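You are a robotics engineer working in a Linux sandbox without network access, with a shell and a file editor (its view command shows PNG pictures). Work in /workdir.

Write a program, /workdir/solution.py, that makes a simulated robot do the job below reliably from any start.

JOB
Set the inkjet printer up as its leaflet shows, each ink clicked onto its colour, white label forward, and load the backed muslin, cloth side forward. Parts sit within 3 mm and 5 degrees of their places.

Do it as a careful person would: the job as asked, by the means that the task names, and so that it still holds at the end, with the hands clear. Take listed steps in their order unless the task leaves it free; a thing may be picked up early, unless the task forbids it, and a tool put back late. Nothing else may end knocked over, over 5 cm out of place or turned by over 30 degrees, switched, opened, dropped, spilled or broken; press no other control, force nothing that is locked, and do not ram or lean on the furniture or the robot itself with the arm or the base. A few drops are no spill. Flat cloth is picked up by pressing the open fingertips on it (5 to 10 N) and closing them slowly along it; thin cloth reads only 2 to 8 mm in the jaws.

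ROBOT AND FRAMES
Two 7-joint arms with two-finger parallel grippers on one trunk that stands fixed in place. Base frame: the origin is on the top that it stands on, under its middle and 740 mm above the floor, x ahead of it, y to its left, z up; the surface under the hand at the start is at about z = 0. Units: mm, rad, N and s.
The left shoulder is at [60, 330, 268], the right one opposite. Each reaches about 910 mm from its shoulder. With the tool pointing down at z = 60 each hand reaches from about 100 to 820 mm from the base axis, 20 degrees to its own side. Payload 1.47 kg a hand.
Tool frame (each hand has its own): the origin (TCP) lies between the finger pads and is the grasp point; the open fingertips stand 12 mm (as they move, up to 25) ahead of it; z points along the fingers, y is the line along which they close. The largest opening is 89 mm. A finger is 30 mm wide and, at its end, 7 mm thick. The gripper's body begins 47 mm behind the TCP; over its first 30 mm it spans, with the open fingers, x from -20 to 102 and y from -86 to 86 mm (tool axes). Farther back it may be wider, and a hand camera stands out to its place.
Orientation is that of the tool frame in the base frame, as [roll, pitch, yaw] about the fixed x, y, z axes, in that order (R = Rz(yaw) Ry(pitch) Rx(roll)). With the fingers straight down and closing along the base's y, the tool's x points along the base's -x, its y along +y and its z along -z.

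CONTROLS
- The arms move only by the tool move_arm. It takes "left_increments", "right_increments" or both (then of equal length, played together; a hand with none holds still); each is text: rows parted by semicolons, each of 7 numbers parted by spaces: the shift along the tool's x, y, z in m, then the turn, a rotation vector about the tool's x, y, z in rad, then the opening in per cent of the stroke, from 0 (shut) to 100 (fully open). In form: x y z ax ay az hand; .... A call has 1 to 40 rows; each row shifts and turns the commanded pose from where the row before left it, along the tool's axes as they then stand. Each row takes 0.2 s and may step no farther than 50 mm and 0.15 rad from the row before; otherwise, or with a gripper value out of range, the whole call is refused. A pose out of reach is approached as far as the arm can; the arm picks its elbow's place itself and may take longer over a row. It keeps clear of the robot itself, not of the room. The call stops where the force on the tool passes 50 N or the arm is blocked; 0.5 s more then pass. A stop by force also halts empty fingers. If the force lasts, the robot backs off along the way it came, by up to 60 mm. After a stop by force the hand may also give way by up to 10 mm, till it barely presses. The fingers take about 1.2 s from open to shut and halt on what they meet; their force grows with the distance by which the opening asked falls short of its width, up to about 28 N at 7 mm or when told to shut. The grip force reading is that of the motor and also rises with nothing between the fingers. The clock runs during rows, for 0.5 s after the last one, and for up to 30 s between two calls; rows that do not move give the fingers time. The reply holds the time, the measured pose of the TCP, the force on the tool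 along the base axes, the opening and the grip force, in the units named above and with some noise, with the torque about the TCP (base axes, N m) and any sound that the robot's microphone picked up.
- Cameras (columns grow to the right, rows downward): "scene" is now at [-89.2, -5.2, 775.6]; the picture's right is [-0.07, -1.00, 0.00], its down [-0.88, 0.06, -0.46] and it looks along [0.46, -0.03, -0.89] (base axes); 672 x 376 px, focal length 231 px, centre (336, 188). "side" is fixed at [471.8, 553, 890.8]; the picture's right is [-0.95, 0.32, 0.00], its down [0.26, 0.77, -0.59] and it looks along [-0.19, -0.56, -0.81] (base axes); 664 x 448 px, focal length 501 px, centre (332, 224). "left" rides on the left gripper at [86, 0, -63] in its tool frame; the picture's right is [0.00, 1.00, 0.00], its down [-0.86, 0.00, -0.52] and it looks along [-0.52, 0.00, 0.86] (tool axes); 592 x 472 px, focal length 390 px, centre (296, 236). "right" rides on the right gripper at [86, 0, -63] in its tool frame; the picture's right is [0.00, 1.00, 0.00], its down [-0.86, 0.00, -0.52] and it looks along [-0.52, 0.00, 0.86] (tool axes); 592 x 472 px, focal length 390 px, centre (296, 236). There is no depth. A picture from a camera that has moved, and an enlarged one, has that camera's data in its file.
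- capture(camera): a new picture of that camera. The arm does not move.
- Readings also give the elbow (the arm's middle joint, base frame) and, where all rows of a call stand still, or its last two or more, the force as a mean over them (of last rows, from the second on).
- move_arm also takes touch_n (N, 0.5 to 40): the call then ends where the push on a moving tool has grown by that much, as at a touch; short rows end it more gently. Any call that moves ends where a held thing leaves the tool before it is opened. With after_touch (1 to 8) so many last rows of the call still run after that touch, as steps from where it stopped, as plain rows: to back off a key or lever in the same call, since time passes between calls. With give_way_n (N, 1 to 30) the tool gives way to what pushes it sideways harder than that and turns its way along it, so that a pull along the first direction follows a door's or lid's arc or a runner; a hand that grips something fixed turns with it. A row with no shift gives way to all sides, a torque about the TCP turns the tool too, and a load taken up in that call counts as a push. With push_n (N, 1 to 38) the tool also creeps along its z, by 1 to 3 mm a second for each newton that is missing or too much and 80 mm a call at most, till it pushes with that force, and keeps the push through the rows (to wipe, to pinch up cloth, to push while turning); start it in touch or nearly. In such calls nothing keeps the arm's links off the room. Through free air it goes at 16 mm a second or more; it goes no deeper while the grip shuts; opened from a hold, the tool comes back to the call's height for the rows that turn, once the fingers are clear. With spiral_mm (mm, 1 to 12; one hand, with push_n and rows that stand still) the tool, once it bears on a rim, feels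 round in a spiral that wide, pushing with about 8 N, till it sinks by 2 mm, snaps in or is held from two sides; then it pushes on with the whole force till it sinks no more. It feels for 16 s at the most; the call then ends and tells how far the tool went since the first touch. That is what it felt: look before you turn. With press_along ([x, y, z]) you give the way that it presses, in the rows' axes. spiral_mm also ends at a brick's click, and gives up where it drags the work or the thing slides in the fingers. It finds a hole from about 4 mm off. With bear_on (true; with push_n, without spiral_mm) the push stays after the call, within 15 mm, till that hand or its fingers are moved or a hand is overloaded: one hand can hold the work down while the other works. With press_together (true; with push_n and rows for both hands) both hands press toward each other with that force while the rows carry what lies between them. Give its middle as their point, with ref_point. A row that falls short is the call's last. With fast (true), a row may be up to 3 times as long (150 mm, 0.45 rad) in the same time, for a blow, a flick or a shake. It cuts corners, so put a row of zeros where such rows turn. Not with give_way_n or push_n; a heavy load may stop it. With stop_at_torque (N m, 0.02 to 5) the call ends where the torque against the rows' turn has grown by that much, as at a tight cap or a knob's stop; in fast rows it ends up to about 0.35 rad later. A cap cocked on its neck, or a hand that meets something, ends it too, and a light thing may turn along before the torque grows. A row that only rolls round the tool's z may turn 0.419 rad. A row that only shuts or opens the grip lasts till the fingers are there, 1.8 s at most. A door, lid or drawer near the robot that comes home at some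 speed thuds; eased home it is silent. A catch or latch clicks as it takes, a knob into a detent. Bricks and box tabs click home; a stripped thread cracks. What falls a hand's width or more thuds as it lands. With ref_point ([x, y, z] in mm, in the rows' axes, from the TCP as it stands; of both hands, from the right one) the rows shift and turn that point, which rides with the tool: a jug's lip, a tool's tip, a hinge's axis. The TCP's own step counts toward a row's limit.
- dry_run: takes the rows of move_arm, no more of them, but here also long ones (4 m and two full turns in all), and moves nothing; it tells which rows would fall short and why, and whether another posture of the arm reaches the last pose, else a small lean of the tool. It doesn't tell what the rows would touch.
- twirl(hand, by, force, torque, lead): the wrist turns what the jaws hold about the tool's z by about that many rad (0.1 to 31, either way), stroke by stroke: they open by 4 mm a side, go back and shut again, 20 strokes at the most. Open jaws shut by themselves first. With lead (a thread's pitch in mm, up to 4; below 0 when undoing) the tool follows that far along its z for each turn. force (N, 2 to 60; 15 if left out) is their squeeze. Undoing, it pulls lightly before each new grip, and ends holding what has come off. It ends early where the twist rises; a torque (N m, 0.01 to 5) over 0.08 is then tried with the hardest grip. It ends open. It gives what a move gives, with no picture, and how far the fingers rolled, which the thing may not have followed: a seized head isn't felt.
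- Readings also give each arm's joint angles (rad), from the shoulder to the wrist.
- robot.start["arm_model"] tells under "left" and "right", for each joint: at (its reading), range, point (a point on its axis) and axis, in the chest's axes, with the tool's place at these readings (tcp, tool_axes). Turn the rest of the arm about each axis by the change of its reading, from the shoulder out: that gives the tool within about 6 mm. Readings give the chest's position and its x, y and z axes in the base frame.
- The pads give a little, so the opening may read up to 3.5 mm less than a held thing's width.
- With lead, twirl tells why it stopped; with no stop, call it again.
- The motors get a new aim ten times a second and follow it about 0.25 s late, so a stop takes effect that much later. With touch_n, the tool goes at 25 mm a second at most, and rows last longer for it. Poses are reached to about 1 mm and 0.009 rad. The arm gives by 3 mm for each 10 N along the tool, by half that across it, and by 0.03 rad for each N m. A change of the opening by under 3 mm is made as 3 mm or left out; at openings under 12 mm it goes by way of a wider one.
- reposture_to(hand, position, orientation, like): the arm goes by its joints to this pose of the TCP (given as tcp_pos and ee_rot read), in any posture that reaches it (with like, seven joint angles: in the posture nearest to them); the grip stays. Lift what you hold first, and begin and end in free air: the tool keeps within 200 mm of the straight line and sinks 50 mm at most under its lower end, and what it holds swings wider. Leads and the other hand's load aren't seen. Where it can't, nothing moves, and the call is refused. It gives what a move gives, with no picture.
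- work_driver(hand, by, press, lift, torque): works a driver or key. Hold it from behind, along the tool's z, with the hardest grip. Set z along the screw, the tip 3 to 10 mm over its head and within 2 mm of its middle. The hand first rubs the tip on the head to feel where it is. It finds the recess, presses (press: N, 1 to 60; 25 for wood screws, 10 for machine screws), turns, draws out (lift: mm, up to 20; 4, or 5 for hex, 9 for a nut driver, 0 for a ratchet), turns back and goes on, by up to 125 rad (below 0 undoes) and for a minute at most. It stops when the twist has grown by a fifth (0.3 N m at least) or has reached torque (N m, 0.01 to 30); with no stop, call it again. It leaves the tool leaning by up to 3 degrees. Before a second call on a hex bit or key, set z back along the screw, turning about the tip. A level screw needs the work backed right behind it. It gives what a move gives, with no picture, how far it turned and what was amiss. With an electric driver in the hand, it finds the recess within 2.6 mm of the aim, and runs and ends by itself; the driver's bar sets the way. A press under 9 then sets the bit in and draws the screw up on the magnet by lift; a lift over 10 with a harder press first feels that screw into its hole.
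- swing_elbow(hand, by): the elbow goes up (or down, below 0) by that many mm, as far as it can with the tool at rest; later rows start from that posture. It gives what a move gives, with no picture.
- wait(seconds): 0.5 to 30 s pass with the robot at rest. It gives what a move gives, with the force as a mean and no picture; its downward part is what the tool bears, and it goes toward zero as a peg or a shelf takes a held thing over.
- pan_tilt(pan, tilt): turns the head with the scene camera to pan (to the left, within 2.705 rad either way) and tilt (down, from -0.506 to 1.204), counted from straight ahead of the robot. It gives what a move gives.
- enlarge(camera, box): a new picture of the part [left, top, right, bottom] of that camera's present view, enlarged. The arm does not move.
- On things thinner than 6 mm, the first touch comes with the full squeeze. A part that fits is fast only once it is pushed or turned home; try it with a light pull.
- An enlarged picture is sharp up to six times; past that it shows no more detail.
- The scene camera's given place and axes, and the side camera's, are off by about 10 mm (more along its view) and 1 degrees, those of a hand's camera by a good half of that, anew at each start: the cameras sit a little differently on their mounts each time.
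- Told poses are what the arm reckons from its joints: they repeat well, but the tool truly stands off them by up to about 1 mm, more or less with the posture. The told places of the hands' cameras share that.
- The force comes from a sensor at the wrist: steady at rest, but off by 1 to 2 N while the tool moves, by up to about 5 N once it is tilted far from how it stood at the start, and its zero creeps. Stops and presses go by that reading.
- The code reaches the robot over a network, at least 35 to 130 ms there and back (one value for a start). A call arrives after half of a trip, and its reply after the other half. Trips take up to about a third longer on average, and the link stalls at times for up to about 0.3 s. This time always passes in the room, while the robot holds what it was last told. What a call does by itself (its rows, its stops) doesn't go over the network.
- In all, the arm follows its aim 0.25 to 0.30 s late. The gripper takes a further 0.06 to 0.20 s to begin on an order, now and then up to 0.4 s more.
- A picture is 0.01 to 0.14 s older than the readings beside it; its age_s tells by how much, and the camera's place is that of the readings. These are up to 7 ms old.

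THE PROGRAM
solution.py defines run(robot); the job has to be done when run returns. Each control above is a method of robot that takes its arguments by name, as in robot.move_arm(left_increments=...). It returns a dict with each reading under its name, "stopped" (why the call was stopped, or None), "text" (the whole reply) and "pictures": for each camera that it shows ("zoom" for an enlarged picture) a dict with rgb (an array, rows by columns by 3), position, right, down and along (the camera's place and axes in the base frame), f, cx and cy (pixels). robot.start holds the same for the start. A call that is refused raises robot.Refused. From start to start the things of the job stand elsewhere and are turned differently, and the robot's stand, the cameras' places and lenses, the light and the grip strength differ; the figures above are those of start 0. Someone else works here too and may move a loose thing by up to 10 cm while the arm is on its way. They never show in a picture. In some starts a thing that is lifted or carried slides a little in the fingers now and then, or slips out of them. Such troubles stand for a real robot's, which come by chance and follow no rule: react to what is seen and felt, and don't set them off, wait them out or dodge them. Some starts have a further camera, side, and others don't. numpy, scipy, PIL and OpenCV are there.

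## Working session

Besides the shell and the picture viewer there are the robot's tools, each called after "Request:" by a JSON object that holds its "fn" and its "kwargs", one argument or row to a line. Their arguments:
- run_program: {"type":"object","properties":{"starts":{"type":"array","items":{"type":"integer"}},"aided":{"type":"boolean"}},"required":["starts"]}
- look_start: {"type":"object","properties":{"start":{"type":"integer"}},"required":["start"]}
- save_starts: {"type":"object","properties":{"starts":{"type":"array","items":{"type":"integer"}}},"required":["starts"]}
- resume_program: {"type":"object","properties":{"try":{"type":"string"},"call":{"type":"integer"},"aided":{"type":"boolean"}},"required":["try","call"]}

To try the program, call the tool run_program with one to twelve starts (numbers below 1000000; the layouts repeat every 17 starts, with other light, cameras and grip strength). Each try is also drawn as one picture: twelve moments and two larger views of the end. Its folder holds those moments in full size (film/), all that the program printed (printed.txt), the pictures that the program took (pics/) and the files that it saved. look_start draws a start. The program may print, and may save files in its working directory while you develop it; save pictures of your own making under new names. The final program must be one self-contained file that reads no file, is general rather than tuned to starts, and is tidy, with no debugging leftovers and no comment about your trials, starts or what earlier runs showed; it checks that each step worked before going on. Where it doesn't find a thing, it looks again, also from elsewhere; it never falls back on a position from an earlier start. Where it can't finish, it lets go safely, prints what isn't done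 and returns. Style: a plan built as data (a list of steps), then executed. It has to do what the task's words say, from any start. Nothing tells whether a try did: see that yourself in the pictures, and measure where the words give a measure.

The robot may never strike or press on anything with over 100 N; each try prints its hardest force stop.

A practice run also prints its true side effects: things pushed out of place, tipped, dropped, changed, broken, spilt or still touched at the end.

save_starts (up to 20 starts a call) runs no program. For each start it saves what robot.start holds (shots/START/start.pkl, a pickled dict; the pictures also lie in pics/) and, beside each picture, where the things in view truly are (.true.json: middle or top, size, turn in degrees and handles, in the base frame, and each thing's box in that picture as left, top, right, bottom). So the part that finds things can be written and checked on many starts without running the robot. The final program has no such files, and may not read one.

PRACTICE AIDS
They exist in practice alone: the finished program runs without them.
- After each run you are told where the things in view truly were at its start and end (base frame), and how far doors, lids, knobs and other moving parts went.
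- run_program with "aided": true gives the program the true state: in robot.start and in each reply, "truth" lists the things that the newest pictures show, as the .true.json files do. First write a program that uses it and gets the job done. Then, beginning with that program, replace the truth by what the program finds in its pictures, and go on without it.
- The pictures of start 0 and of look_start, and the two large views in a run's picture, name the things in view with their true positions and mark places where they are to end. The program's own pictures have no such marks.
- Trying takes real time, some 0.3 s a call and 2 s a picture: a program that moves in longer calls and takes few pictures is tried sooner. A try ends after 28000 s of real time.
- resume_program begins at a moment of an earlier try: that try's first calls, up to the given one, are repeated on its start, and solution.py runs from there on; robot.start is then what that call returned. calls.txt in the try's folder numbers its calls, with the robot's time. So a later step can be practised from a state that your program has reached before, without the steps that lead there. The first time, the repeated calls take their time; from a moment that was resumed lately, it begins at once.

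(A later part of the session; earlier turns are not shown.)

```bash
cd /workdir && cat src/p4*.py; cat src/p5*.py | head -0
```

```text
# ---------------------------------------------------------------- pictures

LEVEL, TIPPED = (8, 8, 3, 0.003, 0.003, 0.15), (8, 8, 6, 0.15, 0.15, 0.15)


def camera_frame(data):
    result = shift(*data['position'])
    result[:3, :3] = Rotation.from_matrix(np.array([data['right'], data['down'], data['along']]).T).as_matrix()
    return result


def sample(image, where):
    where = np.asarray(where, np.float32)
    return cv2.remap(image, where[..., 0], where[..., 1], cv2.INTER_LINEAR, borderMode=cv2.BORDER_REPLICATE)


@dataclass
class Camera:
    """Where a camera is said to sit on its tool, and how far it truly sits from there."""
    seat: np.ndarray
    offset: np.ndarray = field(default_factory=lambda: np.eye(4))


class Picture:
    def __init__(self, data, camera, screens):
        self.camera, self.screens, self.told = camera, screens, camera_frame(data)
        self.focal, self.middle = data['f'], np.array([data['cx'], data['cy']]) - 0.5
        self.rgb = cv2.GaussianBlur(np.asarray(data['rgb'], np.float32), (0, 0), 0.7)
        self.size = np.array(self.rgb.shape[1::-1])

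    @property
    def frame(self):
        return self.told @ self.camera.offset

    @property
    def eye(self):
        return self.frame[:3, 3]

    def project(self, points):
        local = carry(inverse(self.frame), points)
        return self.focal * local[..., :2] / np.maximum(local[..., 2:], 1) + self.middle

    def sees(self, points, solids=NOTHING):
        pixels = self.project(points)
        seen = ((pixels > 4) & (pixels < self.size - 5)).all(1)
        seen[seen] = ~(solids + self.screens).hide(points[seen], self.eye)
        return seen

    def colours(self, points):
        return sample(self.rgb, self.project(points)[None])[0]

    def plan_view(self, grid, height, solids=NOTHING):
        """The picture as a map of a level plane, and where that map is valid."""
        points = np.dstack([grid, np.full(grid.shape[:2], height)])
        coarse = points[::6, ::6]
        valid = self.sees(coarse.reshape(-1, 3), solids).reshape(coarse.shape[:2]).astype(np.uint8)
        valid = cv2.erode(valid.repeat(6, 0).repeat(6, 1), np.ones((5, 5), np.uint8))
        return sample(self.rgb, self.project(points)), valid[:len(grid), :grid.shape[1]].astype(np.float32)

    def find_edges(self, points, directions, reach):
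        """Search across model edges for picture edges: where they are, their normals and their contrast."""
        pixels = self.project(points)
        along = unit(self.project(points + directions) - pixels)
        normals = along[:, ::-1] * [1, -1]
        steps = np.arange(-reach - 1.5, reach + 1.51, 0.5)
        lines = pixels[:, None] + normals[:, None] * steps[:, None]
        profile = sum(sample(self.rgb, lines + k * along[:, None]) for k in (-2, -1, 0, 1, 2)) / 5
        slope = np.linalg.norm(profile[:, 2:] - profile[:, :-2], axis=2)
        before, here, after = slope[:, :-2], slope[:, 1:-1], slope[:, 2:]
        contrast = here / (1.5 + 0.02 * profile[:, 2:-2].mean(2))
        merit = np.where((here > before) & (here >= after), np.sqrt(np.minimum(contrast, 9)), 0)
        merit *= np.exp(-(steps[2:-2] / (0.9 * reach)) ** 2)
        best = np.arange(len(points)), merit.argmax(1)
        before, here, after = before[best], here[best], after[best]
        offset = steps[2:-2][best[1]] + np.clip((before - after) / np.minimum(before - 2 * here + after, -1e-6), -1, 1) / 4
        return pixels + normals * offset[:, None], normals, contrast[best] * (merit[best] > 0)


def visible_edges(shape, pose, picture, solids):
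    points, directions, owner = shape.edges(carry(inverse(pose), picture.eye))
    seen = picture.sees(carry(pose, points), solids + shape.solid.at(pose))
    seen &= np.abs(dot(unit(carry(inverse(pose), picture.eye) - points), directions)) < 0.95
    return points[seen], directions[seen], owner[seen]


def match_edges(shape, pose, picture, solids, reach):
    points, directions, owner = visible_edges(shape, pose, picture, solids)
    if len(points) < 6:
        return None
    scale = picture.focal / np.linalg.norm(picture.eye - pose[:3, 3])
    shares = np.minimum(1, shape.say / np.bincount(owner)[owner])
    return (points, shares, *picture.find_edges(carry(pose, points), directions @ pose[:3, :3].T, max(reach * scale, 1.5)))


def fit(shape, pose, pictures, solids, spread=LEVEL, axes=None, reaches=(5, 3, 1.5, 1), camera=None, glimpses=None):
    """Move a shape, by about the spread along and about the axes, until its edges lie on the pictures' edges.

    With a camera given, the way that it sits on its tool is found along with the pose. The edges are
    then matched where each picture by itself showed the thing: at its glimpse, a pose in camera axes.
    """
    pivot = shift(*pose[:3, 3])
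    if axes is not None:
        pivot[:3, :3] = axes[:3, :3]
    local = inverse(pivot) @ pose
    spreads = np.r_[spread, (15, 15, 15, 0.02, 0.02, 0.02) if camera else np.full(6, 1e-9)]
    state = np.r_[np.zeros(6), untwist(camera.offset) if camera else np.zeros(6)]
    for reach in reaches:
        matches = [match_edges(shape, picture.frame @ glimpses[k], picture, solids, 1) if glimpses else
                   match_edges(shape, pose, picture, solids, reach) for k, picture in enumerate(pictures)]
        matches = [(picture, *match) for picture, match in zip(pictures, matches) if match]
        for _ in range(3 if matches else 0):
            normal, pull = np.diag(spreads ** -2.0), state * spreads ** -2.0
            for picture, points, shares, found, normals, contrast in matches:
                world, frame = carry(pose, points), picture.frame
                ahead = carry(inverse(frame), world)
                miss = dot(picture.project(world) - found, normals)
                slope = np.c_[normals, -dot(normals, ahead[:, :2]) / ahead[:, 2]] * picture.focal / ahead[:, 2:]
                push = slope @ frame[:3, :3].T
                rows = np.c_[push @ pivot[:3, :3], np.cross(world - pose[:3, 3], push) @ pivot[:3, :3],
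                             -slope, -np.cross(ahead, slope)]
                tolerance = np.maximum(0.25 * reach * picture.focal / ahead[:, 2], 0.5)
                weight = 0.5 * shares * (contrast > 0.8) * np.minimum(contrast / 3, 1) / (1 + (miss / tolerance) ** 2)
                normal += rows.T @ (rows * weight[:, None])
                pull += rows.T @ (miss * weight)
            state -= np.linalg.solve(normal * np.outer(spreads, spreads), pull * spreads) * spreads
            pose = pivot @ twist(state[:6]) @ local
            if camera:
                camera.offset = twist(state[6:])
    return pose


def agreement(shape, pose, pictures, solids, slack=0.6):
    """The share of the shape's visible edges that the pictures show within the slack, from 0 to 1."""
    votes, total = 0, 12
    for picture in pictures:
        match = match_edges(shape, pose, picture, solids, 2 * slack)
        if match:
            points, shares, found, normals, contrast = match
            allowed = max(slack * picture.focal / np.linalg.norm(picture.eye - pose[:3, 3]), 0.9)
            miss = dot(picture.project(carry(pose, points)) - found, normals)
            votes += (shares * np.clip(contrast - 0.6, 0, 1) / (1 + (miss / allowed) ** 4)).sum()
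            total += shares.sum()
    return votes / total


def typical(values):
    """The median of the values that are known, or NaN."""
    known = [value for value in values if not np.isnan(value).any()]
    return np.median(known, 0) if known else math.nan


def shown_part(points, pose, eye, solids):
    """The points of a patch that an eye has a fair view of; none where that is the smaller part."""
    normal, points = pose[:3, np.ptp(points, axis=0).argmin()], carry(pose, points)
    seen = ~solids.hide(points, eye)
    return points[seen & (seen.mean() > 0.45) & (abs(unit(eye - points[0]) @ normal) > 0.25)]


def patch_colours(points, pose, pictures, solids):
    """The logarithm of a patch's colour in each picture, NaN where it does not show."""
    result = np.full((len(pictures), 3), math.nan)
    for k, picture in enumerate(pictures):
        shown = shown_part(points, pose, picture.eye, solids)
        shown = shown[picture.sees(shown)]
        if len(shown) > 4:
            result[k] = np.log(np.median(picture.colours(shown), 0) + 8)
    return result


def mark_strength(shape, pose, pictures, solids):
    """How plainly the shape's marks show where this pose has them, NaN where they are out of sight."""
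    strengths, solids = [], solids + shape.solid.at(pose)
    for *patches, weights in shape.marks:
        first, second = (patch_colours(points, pose, pictures, solids) @ weights for points in patches)
        strengths.append(typical(first - second))
        if math.isnan(strengths[-1]) and not weights.sum():
            strengths[-1] = typical(first) - typical(second)
    return typical(strengths)


class EdgeMap:
    """The edges that the pictures agree on at each height over an area, for finding outlines in it."""
    BINS = 12

    def __init__(self, pictures, area, cell, solids=NOTHING):
        self.pictures, self.cell, self.solids, self.layers = pictures, cell, solids, {}
        self.grid = np.dstack(np.meshgrid(np.arange(*area[:2], cell), np.arange(*area[2:], cell)))

    def layer(self, height):
        if height not in self.layers:
            total, views = np.zeros((self.BINS,) + self.grid.shape[:2], np.float32), 0.15
            for picture in self.pictures:
                image, valid = picture.plan_view(self.grid, height, self.solids)
                if valid.any():
                    image = cv2.GaussianBlur(np.log(image + 30), (0, 0), 0.7)
                    gx, gy = cv2.Sobel(image, -1, 1, 0, scale=1 / 8), cv2.Sobel(image, -1, 0, 1, scale=1 / 8)
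                    xx, yy, xy = (cv2.GaussianBlur(dot(a, b), (0, 0), 0.8) for a, b in ((gx, gx), (gy, gy), (gx, gy)))
                    power = xx + yy + np.float32(0.035 ** 2)
                    for k in range(self.BINS):
                        angle = 2 * math.pi * k / self.BINS
                        total[k] += valid * np.maximum(((yy - xx) * math.cos(angle) - 2 * xy * math.sin(angle)) / power, 0) ** 2
                    views = views + valid
            self.layers[height] = total / views
        return self.layers[height]

    def search(self, shape, rest, height, count):
        """Where the shape's outline from above, with its origin at that height, matches best: scores and poses."""
        above = carry(inverse(rest), [0, 0, 1e5])
        points, directions, owner = shape.edges(above)
        shown = ~shape.solid.hide(points, above)
        points, directions = carry(rest, points), carry(rest, directions)
        shown &= (np.abs(directions[:, 2]) < 0.5) & (points[:, 2] > points[:, 2].max() - shape.outline_depth)
        shown &= np.arange(len(points)) % max(1, shown.sum() // 45) == 0
        points, directions, owner = points[shown], directions[shown], owner[shown]
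        reach = np.linalg.norm(points[:, :2], axis=1).max()
        pad, (rows, columns) = int(reach / self.cell) + 2, self.grid.shape[:2]
        levels = [int(6 * round((height + z) / 6)) for z in points[:, 2]]
        maps = {z: np.pad(self.layer(z), ((0, 0), (pad, pad), (pad, pad))) for z in set(levels)}
        best, best_yaw = np.zeros((2, rows, columns), np.float32)
        for yaw in np.arange(0, shape.period, math.degrees(2 * self.cell / reach)):
            cells = np.round(carry(turn('z', yaw), points)[:, :2] / self.cell).astype(int) + pad
            bins = np.round((np.degrees(np.arctan2(directions[:, 1], directions[:, 0])) + yaw) * self.BINS / 180)
            score = np.zeros_like(best)
            for line in np.unique(owner):
                members = np.flatnonzero(owner == line)
                score += np.sqrt(len(members) * sum(
                    maps[levels[k]][int(bins[k]) % self.BINS, cells[k, 1]:, cells[k, 0]:][:rows, :columns] for k in members))
            best_yaw[score > best] = yaw
            best = np.maximum(best, score)
        peaks = np.argwhere((best == cv2.dilate(best, np.ones((7, 7), np.uint8))) & (best > 0.3 * len(points)))
        peaks = peaks[np.argsort(-best[tuple(peaks.T)])[:count]]
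        return [(best[r, c] / len(points), shift(*self.grid[r, c], height) @ turn('z', best_yaw[r, c]) @ rest) for r, c in peaks]


def glimpse_printer(picture, area):
    """Where one picture shows the printer, without trusting the camera's place: how well, and the pose."""
    edges, found = EdgeMap([picture], area, 4.0), [(0.0, None)]
    for height, flip in itertools.product((-12, 0, 12), (0, 180)):
        for _, guess in edges.search(PRINTER, np.eye(4), height, 1):
            pose = fit(PRINTER, guess @ turn('z', flip), [picture], NOTHING, (15, 15, 15, 0.03, 0.03, 0.1),
                       reaches=(7, 4, 2.5, 1.5, 1))
            shown = len(visible_edges(PRINTER, pose, picture, NOTHING)[0])
            found.append((agreement(PRINTER, pose, [picture], NOTHING) * min(1, shown / 330), pose))
    return max(found, key=lambda pair: pair[0])


def upright(pose, height):
    return shift(*pose[:2, 3], height) @ turn('z', math.degrees(math.atan2(pose[1, 0], pose[0, 0])))


def calibrate(pictures, area):
    """Find how a camera sits on its tool from its pictures of the printer; give the printer's pose."""
    sightings = [(picture, *glimpse_printer(picture, area)) for picture in pictures]
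    sightings = sorted((s for s in sightings if s[1] > 0.6), key=lambda s: -s[1])
    sightings = [s for s in sightings if apart(s[2], sightings[0][2])[1] < 10]
    if len(sightings) < 3:
        return None
    return fit(PRINTER, upright(sightings[0][2], 0), [s[0] for s in sightings], NOTHING, (30, 30, 1e-3, 1e-4, 1e-4, 0.1),
               reaches=(100, 20, 8, 4), camera=pictures[0].camera, glimpses=[inverse(s[0].frame) @ s[2] for s in sightings])
```

```bash
cd /workdir && cat src/p5*.py
```

```text
# ---------------------------------------------------------------- the scene

WORKTOP = (-40, 560, -760, 680)
TABLE = Boxes.spanning((-500, 900, -1300, 1300, -50, 0), (700, 900, -1300, 1300, 0, 900))
TRUNK = Boxes.spanning((-48, 48, -48, 48, 0, 75), (-150, 35, -35, 35, 0, 145), (-160, -50, -45, 45, 0, 900))
UNEXPLORED = Boxes.spanning((140, 700, -900, 900, 0, 160), (520, 700, -900, 900, 0, 270))
UNEXPLORED_SIDE = Boxes.spanning((150, 900, -1300, -530, 0, 900), (-500, 900, -1300, -620, 0, 900))
CRADLES = Boxes.spanning(*[(*centred(x, 0, 3.5, 9.5), -22, 8) for x in (-82, 82)])
RACK = Boxes.spanning((-60, 60, -9, 9, 0, 34))
OVER_TRAY = Boxes.spanning((-125, 125, -140, 140, 0, 160))
GONE, SEEN, CONFIRMED, CERTAIN = 0.33, 0.42, 0.5, 0.66


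@dataclass(eq=False)
class Thing:
    """One thing: its pose (None while it is lost) and how much a close look has told about it."""
    name: str
    shape: Shape
    pose: np.ndarray = None
    last_place: np.ndarray = None
    former: list = ()
    inspected: bool = False
    oriented: bool = False
    clicked: bool = False
    seat: np.ndarray = None
    tint: np.ndarray = None

    @property
    def solid(self):
        return self.shape.solid.at(self.pose)

    @property
    def outline(self):
        return LABELLED_CARTRIDGE if self.shape is CARTRIDGE and self.oriented else self.shape

    def carries(self, places):
        """Whether places lie over this thing."""
        return (np.abs(carry(inverse(self.pose), places)[..., :2]) < self.shape.corners.max(0)[:2]).all(-1)

    def lose(self):
        self.last_place, self.pose, self.tint = self.pose[:3, 3], None, None
        self.inspected = self.oriented = self.clicked = False


def levelled(pose):
    """The pose, turned by the least that brings one of its axes upright."""
    axis = np.abs(pose[2, :3]).argmax()
    tilt = np.cross(pose[:3, axis] * np.sign(pose[2, axis]), [0, 0, 1])
    result = pose.copy()
    result[:3, :3] = cv2.Rodrigues(unit(tilt) * math.asin(np.linalg.norm(tilt)))[0] @ pose[:3, :3]
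    return result


def around(place, reach):
    return (max(place[0] - reach, WORKTOP[0]), min(place[0] + reach, WORKTOP[1]),
            max(place[1] - reach, WORKTOP[2]), min(place[1] + reach, WORKTOP[3]))


class Scene:
    """What is known of the room and of the things in it."""

    def __init__(self, things):
        self.things, self.printer, self.trays = things, Thing('printer', PRINTER), []
        self.keep_out, self.fittings, self.shirt = UNEXPLORED, NOTHING, NOTHING

    def rigid(self, without=()):
        """All that no thing can cut into."""
        return sum((thing.solid for thing in (self.printer, *self.things)
                    if thing.pose is not None and thing not in without), TRUNK)

    def bodies(self, without=()):
        """All that blocks a view."""
        return self.rigid(without) + self.shirt

    def solids(self, without=()):
        """All that a hand has to keep clear of, with the space over the left tray while a tall thing of it is missing."""
        solids = sum((tray.solid for tray in self.trays), self.bodies(without) + self.fittings + self.keep_out + TABLE)
        if self.trays and any(thing.pose is None and not thing.former for thing in self.things if not thing.shape.rests):
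            solids += OVER_TRAY.at(self.trays[-1].pose)
        return solids

    def floor(self, place):
        return TRAY_FLOOR * any(tray.carries(place) for tray in self.trays)

    def refine(self, thing, guess, pictures, slack=0.6):
        """Fit a thing to the pictures, lying level unless they show it tipped: how well it fits, and the pose."""
        shape, bodies = thing.outline, self.bodies([thing])
        level = fit(shape, levelled(guess), pictures, bodies, reaches=(7, 5, 3, 1.5, 1))
        tipped = fit(shape, guess if apart(guess, level)[1] > 4 else level, pictures, bodies, TIPPED)
        scores = [agreement(shape, pose, pictures, bodies, slack) for pose in (level, tipped)]
        if scores[1] > scores[0] + 0.06:
            return scores[1], tipped
        level = levelled(level)
        hovers = level[2, 3] - shape.height(level) - self.floor(level[:3, 3])
        return scores[0], shift(z=-hovers * (abs(hovers) < 2.8)) @ level

    def _stands(self, shape, pictures, area, bodies):
        """The poses at which a tray or the printer may stand in an area, the likeliest first."""
        def fitted(guess):
            pose = fit(shape, guess, pictures, bodies, (8, 8, 0.1, 1e-4, 1e-4, 0.1), reaches=(3, 2, 1.5))
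            return agreement(shape, pose, pictures, bodies, 1.0), upright(pose, 0)

        found = []
        for outline, guess in EdgeMap(pictures, area, 3.0, bodies).search(shape, np.eye(4), 0, 5):
            score, pose = fitted(guess)
            for mistake in 2 * shape.mistakes:
                score, pose = max((score, pose), fitted(pose @ mistake), key=lambda pair: pair[0])
            if score > SEEN:
                found.append((score + 2 * outline, pose))
            note('stand', pose, score, outline)
        return [pose for _, pose in sorted(found, key=lambda pair: -pair[0])]

    def follow(self, stand, pictures):
        """Find a tray or the printer anew. If someone has moved it, so have they all that it carries."""
        riders = [thing for thing in self.things if thing.pose is not None and stand.carries(thing.pose[:3, 3])]
        poses = self._stands(stand.shape, pictures, around(stand.pose[:3, 3], 300), self.bodies([stand, *riders]))
        poses = [pose @ end for pose in poses for end in EITHER_END[:360 // stand.shape.period]
                 if apart(pose @ end, stand.pose)[0] < 130 and apart(pose @ end, stand.pose)[1] < 40]
        if not poses or apart(poses[0], stand.pose)[0] < (3 if stand is self.printer else 10):
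            return
        note('followed', stand, poses[0], stand.pose)
        motion, fixed = poses[0] @ inverse(stand.pose), stand.carries(self.fittings.frames[:, :3, 3])
        self.fittings.frames[fixed] = motion @ self.fittings.frames[fixed]
        for thing in (stand, *riders):
            thing.pose, thing.inspected = motion @ thing.pose, False

    def map_trays(self, pictures):
        """Find the trays. The wall and the leaflet are kept clear of by zones beside and behind the right one."""
        self.trays = []
        for pose in self._stands(TRAY, pictures, WORKTOP, self.bodies()):
            if all(apart(pose, other.pose)[0] > 200 for other in (self.printer, *self.trays)):
                self.trays.append(Thing('tray', TRAY, pose))
        self.trays = sorted(self.trays[:2], key=lambda tray: tray.pose[1, 3])
        if len(self.trays) < 2:
            return False
        x, y = self.trays[0].pose[:2, 3]
        wall = Boxes.spanning((150, 900, -1300, y - 430, 0, 900), (-500, 900, -1300, y - 390, 0, 250),
                              (-500, 900, -1300, y - 520, 0, 900))
        leaflet = Boxes.spanning((0, 200, -280, 280, 0, 320)).at(shift(x + 135, y) @ turn('y', 30))
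        self.keep_out = wall + leaflet
        return True

    def map_shirt(self, pictures):
        """Add the heap of cloth, which is greener than the worktop, as columns that reach as high as the pictures allow."""
        grid = np.dstack(np.meshgrid(np.arange(*WORKTOP[:2], 12), np.arange(*WORKTOP[2:], 12)))
        tops, bodies, worktop = np.zeros(grid.shape[:2]), self.bodies(), {}
        for height in range(10, 120, 20):
            green = views = 0
            for picture in pictures:
                hues = np.log(picture.plan_view(grid, height)[0] + 4) @ np.array([[-1, 1, 0], [0, 1, -1]]).T
                seen = picture.sees(np.dstack([grid, np.full(tops.shape, height)]).reshape(-1, 3), bodies).reshape(tops.shape)
                hues -= worktop.setdefault(picture, typical(list(hues[seen])))
                green += seen & (hues[..., 0] > 0.13) & (hues[..., 1] > -0.45)
                views += seen
            filled = ((green > 0.6 * views) & (tops == height - 10)).astype(np.uint8)
            if height == 10:
                _, heaps, sizes, _ = cv2.connectedComponentsWithStats(cv2.morphologyEx(filled, cv2.MORPH_OPEN, np.ones((4, 4))))
                filled = (heaps > 0) & (sizes[heaps, cv2.CC_STAT_AREA] > 50)
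            tops += 20 * filled
        self.shirt = Boxes.spanning(*[(*centred(*place, 6, 6), 0, top) for place, top in zip(grid[tops > 0], tops[tops > 0])])

    def map_holders(self):
        """Add the cradles and racks that things were found standing in."""
        for thing in self.things:
            if thing.pose is not None and thing.shape is ROLLER and thing.pose[2, 3] > 19:
                self.fittings += CRADLES.at(thing.pose)
            if thing.pose is not None and thing.shape in (SUPPORT, SHEET):
                self.fittings += RACK.at(upright(thing.pose, 0))

    def best_fit(self, thing, guess, pictures, slack=0.6):
        """Refine a guess, and also those that a shape with a repeating outline could be mistaken for."""
        shape, bodies = thing.shape, self.bodies([thing])
        fits = [self.refine(thing, guess @ mistake, pictures, slack) for mistake in shape.mistakes]
        for lean in shape.leans:
            pose = fit(shape, levelled(guess) @ lean, pictures, bodies, (4, 3, 0.5, 0.05, 0.01, 0.02), guess, (4, 2, 1.5, 1))
            fits.append((agreement(shape, pose, pictures, bodies, slack) + 0.05, pose))
        return max(fits, key=lambda pair: pair[0])

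    def fits_in(self, thing, pose):
        """Whether a thing could be at a pose without cutting into another."""
        return thing.shape.solid.at(pose).clearance(self.rigid([thing]) + TABLE) > -3.5

    def _guesses(self, thing, searches, count):
        """Where a thing may be: first where it came from or was bound for, or in its holder, then wherever its outline seems to be."""
        shape, bodies = thing.shape, self.rigid()
        yield [*thing.former, *(tray.pose @ end @ shift(*shape.on_tray) for tray in self.trays for end in EITHER_END if shape.on_tray)]
        for edges, floors, leans in searches:
            guesses = []
            for rest in shape.rests:
                peaks = [peak for floor, lean in itertools.product(floors, leans)
                         for peak in edges.search(shape, lean @ rest, shape.height(lean @ rest) + floor, 60 // len(floors))]
                poses = np.reshape([pose for _, pose in sorted(peaks, key=lambda peak: -peak[0])], (-1, 4, 4))
                guesses += list(poses[shape.solid.at(poses).clearance(bodies) > -6][:count])
            yield guesses

    def sightings(self, thing, pictures, searches, count=5):
        """The poses at which the pictures may show a thing, search by search and the likeliest first."""
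        for guesses in self._guesses(thing, searches, count):
            fits = [self.best_fit(thing, guess, pictures, 1.0) for guess in guesses]
            yield [(score, pose) for score, pose in sorted(fits, key=lambda pair: -pair[0]) if score > SEEN]

    def searches(self, pictures, area, fallen=False):
        """Edge maps with the heights and leans to try in them. A fallen thing may lean, and lie on or in the printer."""
        edges, level = EdgeMap(pictures, area, 1.5, self.bodies()), [np.eye(4)]
        if not fallen:
            return [(edges, [TRAY_FLOOR - 1], level)]
        inside = EdgeMap(pictures, around(self.printer.pose[:3, 3], 150), 1.5, self.bodies())
        leans = [turn('x', 30) @ turn('z', yaw) for yaw in (0, 90)]
        return [(edges, [TRAY_FLOOR - 1], level), (inside, range(34, 100, 6), level),
                (edges, [TRAY_FLOOR - 1], leans), (inside, range(34, 80, 10), leans)]

    def spot_all(self, pictures):
        """Give each thing the best pose that pictures of the whole worktop offer."""
        searches = self.searches(pictures, WORKTOP)
        for shape in (SHEET, SUPPORT, ROLLER, HEAD, PAD, COVER, CARTRIDGE):
            lost = [thing for thing in self.things if thing.shape is shape]
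            for score, pose in itertools.chain.from_iterable(self.sightings(lost[0], pictures, searches, len(lost) + 4)):
                if self.fits_in(lost[0], pose):
                    lost.pop(0).pose = pose
                    note('spotted', pose, score)
                if not lost:
                    break

    def free_places(self, thing, foot):
        """Bare spots at an easy distance from an arm's foot; first those with most room for the thing and the hand."""
        left = self.trays[-1].pose[1, 3] + 125
        places = np.array([(x, y, self.floor((x, y, 0))) for x in range(80, 440, 15) for y in range(WORKTOP[2], int(left), 15)
                           if 240 < math.hypot(x - foot[0], y - foot[1]) < 450 and (x > 200 or abs(y) > 250)], float)
        half, frames = 0.8 * thing.shape.radius + 5, np.array([shift(*place) for place in places])
        probes = Boxes.spanning((-half, half, -half, half, 0, 1)).at(frames)
        rims = sum((Boxes(tray.solid.frames[1:], tray.solid.halves[1:]) for tray in self.trays), NOTHING)
        others = self.bodies([thing]) + self.fittings + self.keep_out
        room = probes.clearance(others.grown([0, 0, 10]), 45)
        tall = others.frames[:, 2, 3] + others.halves[:, 2] > 60
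        headroom = probes.clearance(Boxes(others.frames[tall], others.halves[tall]).grown([0, 0, 10]), 110)
        merit = np.where((probes.clearance(rims) > 3) & (room > 10), room + 0.5 * headroom, -math.inf)
        merit -= 0.02 * np.linalg.norm(places - thing.pose[:3, 3], axis=1)
        chosen = []
        while len(chosen) < 4 and merit.max() > -math.inf:
            chosen.append(places[merit.argmax()])
            merit[np.linalg.norm(places - chosen[-1], axis=1) < 60] = -math.inf
        return chosen
```

```bash
cd /workdir && cat src/p6*.py
```

```text
# ---------------------------------------------------------------- hands

SWING_ROOM, HOVER = 25.0, 70.0
APPROACH, RELEASE = 8.0, 4.5


class OutOfReach(Trouble):
    """An arm cannot make a move."""


class Hand:
    """One arm with its gripper and camera, and what it holds."""

    def __init__(self, robot, name, scene):
        self.robot, self.name, self.scene = robot, name, scene
        self.arm = Arm(robot.start, name)
        self.reading = robot.start
        self.camera = Camera(inverse(self.pose) @ camera_frame(robot.start['pictures'][name]))
        self.opening = self.gap
        self.held = self.hold = self.grip = self.source = self.other = None

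    @property
    def pose(self):
        result = shift(*self.reading[self.name + '_tcp_pos'])
        result[:3, :3] = Rotation.from_euler('xyz', self.reading[self.name + '_ee_rot']).as_matrix()
        return result

    @property
    def joints(self):
        return np.array(self.reading[self.name + '_joint angles'])

    @property
    def gap(self):
        return self.reading[self.name + '_finger_gap']

    def boxes(self):
        gripper = (finger_boxes(self.gap) + palm_boxes(self.gap)).at(self.pose)
        links = self.arm.link_boxes(self.joints[None])
        return gripper + Boxes(links.frames[0], links.halves)

    def surroundings(self, without=()):
        return self.scene.solids([self.held, *without]) + self.other.boxes() + self.other.arm.column

    def room(self, joints, gap, obstacles, load=NOTHING):
        """The least clearance of the arm, its gripper with the space in its jaws, and a load, in each of the postures."""
        jaws = Boxes.spanning((-15, 15, -gap / 2, gap / 2, -47, tip_reach(gap)))
        gripper = (finger_boxes(gap) + jaws + palm_boxes(gap) + load).at(self.arm.tool_poses(joints))
        return np.minimum.reduce([gripper.clearance(obstacles + self.arm.column),
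                                  self.arm.link_boxes(joints).clearance(obstacles),
                                  self.arm.link_boxes(joints, 2).clearance(self.arm.column)])

    def _load(self):
        return self.held.shape.solid.at(self.hold) if self.held else NOTHING

    def _order(self, control, **arguments):
        try:
            self.reading = getattr(self.robot, control)(**arguments)
        except self.robot.Refused as refusal:
            raise OutOfReach(f'the {self.name} arm refused a move: {refusal}') from None
        if self.held:
            self.held.pose = self.pose @ self.hold
            if not self.feels(self.grip):
                thing, self.held = self.held, None
                thing.lose()
                raise Trouble(f'the {thing.name} slipped out of the fingers')
        return self.reading

    def feels(self, grip):
        """Whether the shut fingers stand as far apart as this grip should hold them."""
        return max(grip.width - 4.5, 0.5 * grip.width) < self.gap < grip.width + 4.5

    def take(self, thing, grip):
        """Shut the fingers on a thing, which centres it between them and squares it to their pads."""
        self.open_to(0)
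        self.stay(2)
        if not self.feels(grip):
            self.open_to(max(grip.opening(APPROACH), self.gap + 6))
            return False
        askew = untwist(inverse(self.pose) @ thing.pose @ grip.pose) * [1, 0, 1, 0, 1, 0]
        self.held, self.grip, self.source, self.hold = thing, grip, thing.pose, twist(askew) @ inverse(grip.pose)
        return True

    def let_go(self):
        self.held.inspected, self.held = False, None
        self.open_to(self.grip.opening(RELEASE))
        self.stay(2)

    def _through(self, poses):
        """The rows that lead through the poses."""
        moves = [untwist(inverse(before) @ pose) for before, pose in zip([self.pose, *poses], poses)]
        return self._text(np.array(moves) / [1000, 1000, 1000, 1, 1, 1])

    def _rows(self, goal, step):
        """The rows of a straight line, about a step long each."""
        motion = untwist(inverse(self.pose) @ goal)
        count = max(1, math.ceil(np.linalg.norm(motion[:3]) / step), math.ceil(np.linalg.norm(motion[3:]) / 0.1))
        return self._through([self.pose @ twist(share * motion) for share in np.linspace(0, 1, min(count, 40) + 1)[1:]])

    def _text(self, rows):
        share = 100 * min(self.opening / FULL_GAP, 1)
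        return {self.name + '_increments': ';'.join(' '.join(f'{v:.6f}' for v in (*row, share)) for row in rows)}

    def stay(self, rows=1, **guards):
        return self._order('move_arm', **self._text(np.zeros((rows, 6))), **guards)

    def open_to(self, gap):
        if abs(gap - self.opening) > 0.1:
            self.opening = gap
            self.stay()

    def glide(self, goal, step=35.0):
        """Move in a straight line through free air."""
        for _ in range(3):
            if self._order('move_arm', **self._rows(goal, step))['stopped'] or apart(self.pose, goal)[0] < 4:
                break
        self._check_arrival(goal)

    def rise(self, height=HOVER):
        self.glide(shift(z=height) @ self.pose, 15.0)

    def align(self, goal):
        """Go to a pose nearby, and correct what the arm leaves of the way."""
        for _ in range(4):
            distance, angle = apart(self.pose, goal)
            if distance > 0.25 or angle > 0.12:
                self.glide(goal, 15.0)

    def feel_to(self, goal, force=6.0, step=2.0, **guards):
        """Move slowly in a straight line; tell whether a touch ended the move."""
        return bool(self._order('move_arm', **self._rows(goal, step), touch_n=force, **guards)['stopped'])

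    def can_follow(self, rows):
        return 'would fall short: row' not in self.robot.dry_run(**rows)['text']

    def can_glide(self, goal):
        return self.can_follow(self._rows(goal, 35.0))

    def can_reach(self, goal):
        """Whether the robot itself knows a posture for a pose."""
        return 'no clear posture reaches the last pose' not in self.robot.dry_run(**self._through([goal]))['text']

    def _check_arrival(self, goal):
        distance, angle = apart(self.pose, goal)
        if distance > 6 or angle > 3:
            raise OutOfReach(f'the {self.name} hand fell short: {self.reading["stopped"]}')

    def _swing(self, begin, end):
        """Go from posture to posture, in parts where the tool would stray far from a straight line."""
        poses = self.arm.tool_poses(np.linspace(begin, end, 9))
        places = poses[:, :3, 3]
        strays = np.linalg.norm(places - np.linspace(places[0], places[-1], 9), axis=1).max()
        if strays > 140 or places[:, 2].min() < places[[0, -1], 2].min() - 30:
            self._swing(begin, (begin + end) / 2)
            self._swing((begin + end) / 2, end)
        elif np.abs(end - begin).max() > 0.003:
            try:
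                self._order('reposture_to', hand=self.name, position=places[-1].tolist(), like=end.tolist(),
                            orientation=Rotation.from_matrix(poses[-1, :3, :3]).as_euler('xyz').tolist())
            except OutOfReach:
                note('refused swing', begin.round(2).tolist(), end.round(2).tolist(), places[0], places[-1])
                if not self.can_follow(self._through(poses[1:])):
                    raise
                poses = self.arm.tool_poses(np.linspace(begin, end, int(np.abs(end - begin).sum() / 0.08) + 2))
                for first in range(1, len(poses), 40):
                    self._order('move_arm', **self._through(poses[first:first + 40]))
                    self._check_arrival(poses[first:first + 40][-1])
            self._check_arrival(poses[-1])

    def _ladder(self, joints, obstacles):
        """The posture, and those straight above it that can be reached without coming nearer to anything."""
        heights = np.arange(0, 281, 20)
        poses = np.array([shift(z=z) for z in heights]) @ self.arm.tool_poses(joints[None])
        postures, reached = self.arm.solve(poses, np.tile(joints, (len(poses), 1)))
        postures[0] = joints
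        room = self.room(postures, self.gap, obstacles, self._load())
        smooth = np.abs(np.diff(postures, axis=0, prepend=postures[:1])).max(1) < 0.6
        usable = np.logical_and.accumulate(reached & smooth & (room >= min(room[0], 10) - 2))
        return [(heights[k], poses[k], postures[k], room[k]) for k in (0, 2, 5, 9, 14) if usable[k] or k == 0]

    def _route(self, begin, end, wanted):
        """The lowest way between two postures that leaves the wanted room, as the rungs above them that a swing can join."""
        obstacles = self.surroundings()
        pairs = itertools.product(self._ladder(begin, obstacles), self._ladder(end, obstacles))
        pairs = sorted(pairs, key=lambda pair: (sum(min(pair[0][3], pair[1][3]) < least for least in (SWING_ROOM, 10)),
                                                pair[0][0] + pair[1][0]))
        for first, last in pairs:
            postures = np.linspace(first[2], last[2], int(np.abs(last[2] - first[2]).max() / 0.05) + 3)
            if self.room(postures, self.gap, obstacles, self._load()).min() >= min(wanted, first[3], last[3]) - 1:
                return first, last
        return None

    def _way(self, joints):
        """The legs of a clear way to a posture, by high postures if need be: each a route and the posture that it ends in."""
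        here, there = (self._high_posture(self.arm.outward(posture)) for posture in (self.joints, joints))
        ahead = self._high_posture(0)
        for wanted, detour in itertools.product((SWING_ROOM, 10), ([], [ahead], [here], [there], [here, there], [here, ahead])):
            stops = [self.joints, *detour, joints]
            routes = list(itertools.takewhile(bool, (self._route(*leg, wanted) for leg in zip(stops, stops[1:]))))
            if len(routes) > len(detour):
                return zip(routes, stops[1:])
        raise OutOfReach(f'the {self.name} hand has no clear way')

    def travel(self, goal, joints=None):
        """Carry the hand to a pose, clear of all that is known."""
        if joints is None:
            (joints,), (reached,) = self.arm.solve(goal[None])
            if not reached:
                raise OutOfReach(f'the {self.name} hand cannot reach there')
        for (first, last), stop in self._way(joints):
            if first[0]:
                self.glide(first[1])
            self._swing(self.joints, last[2])
            self._order('wait', seconds=0.5)
            if last[0]:
                self.glide(self.arm.tool_poses(stop[None])[0])

    def hover(self, goal):
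        """Travel to above a tool pose, in a posture from which the arm can come straight down to it."""
        above = shift(z=HOVER) @ goal
        joints, reached = self.arm.solve(above[None], self.arm.solve(goal[None])[0])
        self.travel(above, joints[0] if reached[0] else None)

    def costs(self, tools, grips, margin, obstacles):
        """How risky it is to come down to each tool pose with its grip; infinite where that cannot be done."""
        costs, widths = np.full(len(tools), math.inf), np.array([grip.width for grip in grips])
        lifts = np.array([shift(z=z) for z in (0, 4, 16, 30, 50, HOVER)])[:, None]
        for grip in {grip.width: grip for grip in grips}.values():
            chosen = np.flatnonzero((widths == grip.width) & (tools[:, 2, 2] < -0.4))
            gripper = finger_boxes(grip.opening(margin)) + finger_boxes(grip.width) + palm_boxes(grip.opening(margin))
            chosen = chosen[gripper.at(tools[chosen]).clearance(obstacles, 2) > 1.2]
            if not len(chosen):
                continue
            poses = lifts @ tools[chosen]
            room = gripper.at(poses).clearance(obstacles, 7)
            low, reached = self.arm.solve(poses[0])
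            high, follows = self.arm.solve(poses[-1], low)
            usable = reached & follows & (room.min(0) > 1.2) & (np.abs(high - low).max(1) < 1)
            squeeze = np.maximum(0, 22 - gripper.at(poses).clearance(self.arm.column + self.other.arm.shoulder + TRUNK).min(0))
            for joints in (low, high):
                links, wrist = self.arm.link_boxes(joints), self.arm.link_boxes(joints, 2)
                gaps = [links.clearance(obstacles), links.clearance(TRUNK) - 14, wrist.clearance(self.arm.column)]
                squeeze = np.maximum(squeeze, 24 - np.min(gaps, 0))
            usable &= squeeze < 14
            cost = self.arm.strain(low) + self.arm.strain(high) + 0.5 * (7 - room[1:].min(0)) + 3 * (1 + poses[0, :, 2, 2])
            costs[chosen[usable]] = (cost + 0.4 * squeeze)[usable]
        return costs

    def _high_posture(self, bearing):
        heading = turn('z', bearing * np.sign(self.arm.foot[1]))
        goal = shift(*self.arm.foot) @ heading @ shift(230, 0, 400) @ turn('z', 180) @ DOWN
        return self.arm.solve(goal[None])[0][0]

    def park(self, bearings=(45, 30, 15, 0)):
        """Get out of the way if that can be done: high up, and turned as far outward as the room allows."""
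        postures = np.array([self._high_posture(bearing) for bearing in bearings])
        clear = self.room(postures, FULL_GAP, self.surroundings()) >= SWING_ROOM
        for joints in (*postures[clear], postures[-1]):
            with contextlib.suppress(Trouble):
                if np.abs(joints - self.joints).max() > 0.2:
                    self.travel(self.arm.tool_poses(joints[None])[0], joints)
                return

    def draw_in(self):
        """Park without coming any farther out to the side than the hand already is."""
        self.park((max(self.arm.outward(self.joints), 15),))
        self.park((15,))

    def viewpoints(self, target, distance, tilts):
        """The clear places from which the camera looks at a point: tool poses, postures and their effort."""
        aims = [shift(*target) @ turn('z', yaw) @ turn('y', -tilt) @ turn('z', 90) @ turn('x', 180) @ shift(z=-distance)
                for yaw in range(0, 360, 15) for tilt in tilts]
        poses = np.array(aims) @ inverse(self.camera.seat)
        joints, reached = self.arm.solve(poses)
        gap = self.gap if self.held else FULL_GAP
        clear = reached & (self.room(joints, gap, self.surroundings(), self._load()) >= SWING_ROOM)
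        poses, joints = poses[clear], joints[clear]
        return poses, joints, self.arm.strain(joints) + 0.15 * np.abs(joints - self.joints).max(1, initial=0)

    def look(self, target, distance, tilts, merit, zoom=1.0):
        """Take a picture of a point from the clear viewpoint whose eye has most merit; None without one."""
        if not self.held and self.room(self.joints[None], FULL_GAP, self.surroundings())[0] > 5:
            self.open_to(FULL_GAP)
        for farther in (1, 1.25, 1.6):
            poses, joints, effort = self.viewpoints(target, distance * farther, tilts)
            merits = np.array([merit(frame[:3, 3]) for frame in poses @ self.camera.seat]) - effort
            for k in np.argsort(-merits)[:3]:
                try:
                    self.travel(poses[k], joints[k])
                except Trouble:
                    continue
                if not self.held:
                    self.open_to(FULL_GAP)
                return self.snap(zoom * farther if zoom > 1 else 1)
        return None

    def snap(self, zoom=1.0):
        if zoom > 1:
            size = np.array(self.robot.start['pictures'][self.name]['rgb'].shape[1::-1])
            box = np.r_[size * (1 - 1 / zoom), size * (1 + 1 / zoom)] / 2
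            data = self.robot.enlarge(camera=self.name, box=[int(v) for v in box])['pictures']['zoom']
        else:
            data = self.robot.capture(camera=self.name)['pictures'][self.name]
        palm = palm_boxes(self.gap)
        gripper = finger_boxes(self.gap).grown(0.8) + Boxes(palm.frames[:-1], palm.halves[:-1])
        return Picture(data, self.camera, gripper.at(self.pose) + self.other.boxes() + self.arm.column)
```

```bash
cd /workdir && cat src/p7*.py
```

```text
# ---------------------------------------------------------------- looking

SURVEY = {'left': [(330, 480, 0), (330, 310, -40), (330, 150, 30), (280, 0, 0)],
          'right': [(330, -350, 0), (330, -170, -20), (330, 30, 0), (170, -130, 0)]}
PRINTER_VIEWS = ((-85, 20), (0, 10), (85, 20), (130, 35))


class Lost(Trouble):
    """A thing was sought everywhere and not found."""


def bearing(origin, point):
    return math.degrees(math.atan2(point[1] - origin[1], point[0] - origin[0]))


def angle_between(first, second):
    return abs((first - second + 180) % 360 - 180)


class Observer:
    """Looks about with the hand cameras and keeps the scene up to date."""

    def __init__(self, scene, hands):
        self.scene, self.hands = scene, hands

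    def hands_for(self, place):
        return sorted(self.hands.values(), key=lambda hand: np.linalg.norm(hand.arm.foot - place))

    def overview(self, hand, target, side, distance=480, tilts=(10, 20)):
        """A wide picture of a point, from the side that lies so many degrees round from straight beyond it."""
        wanted = bearing(hand.arm.foot, target) + side
        hand.other.park()
        picture = hand.look(target, distance, tilts, lambda eye: -angle_between(bearing(target, eye), wanted) / 45)
        return [picture] if picture else []

    def survey(self, side=0):
        """Wide pictures of the trays and of the printer between them."""
        return [picture for name, views in SURVEY.items() for x, y, turned in views
                for picture in self.overview(self.hands[name], (x, y, 0), turned + side)]

    def survey_parts(self, side=0):
        """Wide pictures of what lies about the right tray and about the right arm's foot."""
        hand = self.hands['right']
        x, y = self.scene.trays[0].pose[:2, 3]
        targets = [(x - 40, y, 0), (x - 60, y - 160, 0), (x - 190, y - 150, 0), (x - 190, y + 20, 0)]
        return [picture for target in targets for picture in self.overview(hand, target, side, 400)]

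    def calibrate_on_printer(self, hand, pictures):
        """Find the printer, and from several pictures of it how this hand's camera sits."""
        own, printer = [picture for picture in pictures if picture.camera is hand.camera], self.scene.printer
        pose = printer.pose
        if pose is None:
            pose = max((glimpse_printer(picture, WORKTOP) for picture in own), key=lambda pair: pair[0])[1]
        if pose is None:
            return False
        close = [picture for side, tilt in PRINTER_VIEWS
                 for picture in self.overview(hand, (*pose[:2, 3], 80), side, 330, (tilt,))]
        pictures += close
        pose = calibrate(own + close, around(pose[:3, 3], 260))
        printer.pose = printer.pose if pose is None else pose
        return pose is not None

    def calibrate_close_by(self, hand, pictures):
        """Sharpen a camera's calibration with pictures from low over the printer, turning only the wrist."""
        printer, own = self.scene.printer, [picture for picture in pictures if picture.camera is hand.camera]
        joints = hand.arm.solve((shift(*carry(printer.pose, (0, -17, 160))) @ DOWN)[None])[0]
        hand.other.park()
        for joints[0, 6] in (-2.35, -0.8, 0.8, 2.35):
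            with contextlib.suppress(Trouble):
                hand.travel(hand.arm.tool_poses(joints)[0], joints[0])
                own.append(hand.snap())
        note('camera', hand.name, untwist(hand.camera.offset))
        printer.pose = upright(fit(PRINTER, printer.pose, own, self.scene.bodies([printer]), (3, 3, 1e-3, 1e-4, 1e-4, 0.02),
                                   reaches=(3, 2, 1.5, 1), camera=hand.camera), 0)
        note('camera', printer, printer.pose, untwist(hand.camera.offset), *own[-4:])

    def explore(self):
        """Find the printer, the trays, the things of the job and whatever stands in the way."""
        scene, pictures, uncalibrated = self.scene, [], [self.hands['left'], self.hands['right']]
        self.hands['left'].park((30,))
        self.hands['right'].draw_in()
        scene.keep_out += UNEXPLORED_SIDE
        for side in (0, 50, -50):
            pictures += self.survey(side)
            uncalibrated = [hand for hand in uncalibrated if not self.calibrate_on_printer(hand, pictures)]
            if not uncalibrated and scene.map_trays(pictures):
                break
        else:
            raise Trouble('the printer and its trays were not found')
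        scene.keep_out, zones = scene.keep_out + UNEXPLORED, scene.keep_out
        pictures += self.survey_parts()
        scene.spot_all(pictures)
        scene.map_shirt(pictures)
        scene.map_holders()
        scene.keep_out = zones
        for hand in self.hands.values():
            self.calibrate_close_by(hand, pictures)

    def _close_up(self, thing, pictures, unseen_ways):
        """Another picture of a thing: unobstructed, from a new side, and showing marks not seen so far."""
        shape, middle = thing.shape, thing.pose[:3, 3]
        others = self.scene.bodies([thing])
        outline = carry(thing.pose, shape.edges(np.array([0, 0, 1e3]))[0][::4])
        patches = [(points, thing.pose @ way, others + shape.solid.at(thing.pose @ way))
                   for way in unseen_ways for mark in shape.marks for points in mark[:2]]
        patches = [(points, pose, bodies) for points, pose, bodies in patches
                   if np.isnan(patch_colours(points, pose, pictures, bodies)).all()]

        def merit(eye, screens):
            novelty = min([100] + [angle_between(bearing(middle, eye), bearing(middle, p.eye)) for p in pictures])
            shown = [len(shown_part(points, pose, eye, screens + bodies)) > 0 for points, pose, bodies in patches]
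            return novelty / 40 - 4 * (others + screens).hide(outline, eye).mean() + 3 * sum(shown) / max(len(shown), 1)

        distance = 215 + 0.85 * shape.radius
        for hand in self.hands_for(middle):
            hand.other.park()
            picture = hand.look(middle, distance, (10, 22, 34, 46), lambda eye: merit(eye, hand.arm.column),
                                min(1.8, max(1.0, 0.42 * distance / shape.radius)))
            if picture:
                return picture
        return None

    def inspect(self, thing, strict=True):
        """Look at a thing from close by until its pose is sure and its marks are read; False if it is not there."""
        shape, pictures, unseen = thing.shape, [], thing.shape.ways
        if thing.oriented:
            unseen = unseen[:1]
        for _ in range(5):
            picture = self._close_up(thing, pictures, unseen)
            pictures += [picture] if picture else []
            if not pictures:
                break
            score, pose = self.scene.best_fit(thing, thing.pose, pictures)
            note('view', thing, pose, score, pictures[-1])
            if score > CONFIRMED and len(pictures) > 1:
                thing.pose = pose
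                unseen = self._read_marks(thing, pictures)
                if not unseen:
                    break
            elif len(pictures) > 2:
                break
        needed = max(shape.sure, CONFIRMED if thing.oriented else CERTAIN) if strict else CONFIRMED
        if len(pictures) < 2 or score <= needed or not self.scene.fits_in(thing, pose):
            thing.lose()
            return False
        if thing.outline is not shape:
            thing.pose = self.scene.refine(thing, thing.pose, pictures)[1]
        thing.inspected = True
        note('inspected', thing, thing.pose, score)
        return True

    def _read_marks(self, thing, pictures):
        """Turn a thing's pose the way that its marks say; give the ways that are still worth a look."""
        shape, bodies, pose = thing.shape, self.scene.bodies([thing]), thing.pose
        if not shape.marks:
            thing.oriented = True
            return []
        strengths = np.array([mark_strength(shape, pose @ way, pictures, bodies) for way in shape.ways])
        best = 0 if thing.oriented and strengths[0] > 0.25 else np.nan_to_num(strengths, nan=0.2).argmax()
        thing.pose, thing.oriented, thing.tint = pose @ shape.ways[best], bool(strengths[best] > 0.25), None
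        note('marks', strengths)
        if thing.oriented and shape is CARTRIDGE:
            bodies += thing.solid
            tints = patch_colours(BESIDE_LABEL, thing.pose, pictures, bodies) - patch_colours(LABEL, thing.pose, pictures, bodies)
            thing.tint = np.exp(tints[np.nanargmin(tints.sum(1))])
        if strengths[best] > 0.38:
            return []
        return [inverse(shape.ways[best]) @ way for way, strength in zip(shape.ways, strengths)
                if math.isnan(strength) and (pose @ way)[2, 2] > -0.7]

    def _search(self, thing, pictures, area, refuted, strict=True):
        """Inspect the places where wide pictures seem to show a lost thing, the plain ones first; tell whether it was found."""
        searches, doubtful = self.scene.searches(pictures, area, bool(thing.former)), []
        for sightings in itertools.chain(self.scene.sightings(thing, pictures, searches), [None]):
            if sightings is None:
                sightings = sorted(doubtful, key=lambda pair: -pair[0])
            else:
                doubtful += [(score, pose) for score, pose in sightings if score <= CERTAIN]
                sightings = [(score, pose) for score, pose in sightings if score > CERTAIN]
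            for score, pose in [pair for pair in sightings if self.scene.fits_in(thing, pair[1])][:3]:
                if all(np.linalg.norm(pose[:3, 3] - place) > 8 for place in refuted):
                    note('spotted', thing, pose, score)
                    refuted.append(pose[:3, 3])
                    thing.pose = pose
                    if self.inspect(thing, strict):
                        return True
        return False

    def review(self, place):
        """Look whether the tray or the printer under a place still stands where it did."""
        for stand in (self.scene.printer, *self.scene.trays):
            if stand.carries(place):
                hand, middle = self.hands_for(place)[0], stand.pose[:3, 3]
                pictures = [picture for side in (-70, 0, 70) for picture in self.overview(hand, middle, side)]
                self.scene.follow(stand, pictures)

    def locate(self, thing):
        """Make sure of a thing's pose. If it is not where it was, search there and then everywhere."""
        if thing.pose is not None:
            if self.inspect(thing):
                return
            self.review(thing.last_place)
        place, refuted = thing.last_place, []
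        if place is not None:
            hand = self.hands_for(place)[0]
            pictures = [picture for side in (-90, 0, 90)
                        for picture in self.overview(hand, (*place[:2], 20), side, 380, (10, 20, 30))]
            if self._search(thing, pictures, around(place, 190), refuted):
                return
        for side, strict in ((40, True), (-40, False)):
            if self._search(thing, self.survey(side) + self.survey_parts(side), WORKTOP, refuted if strict else [], strict):
                return
        raise Lost(f'the {thing.name} was not found')
```

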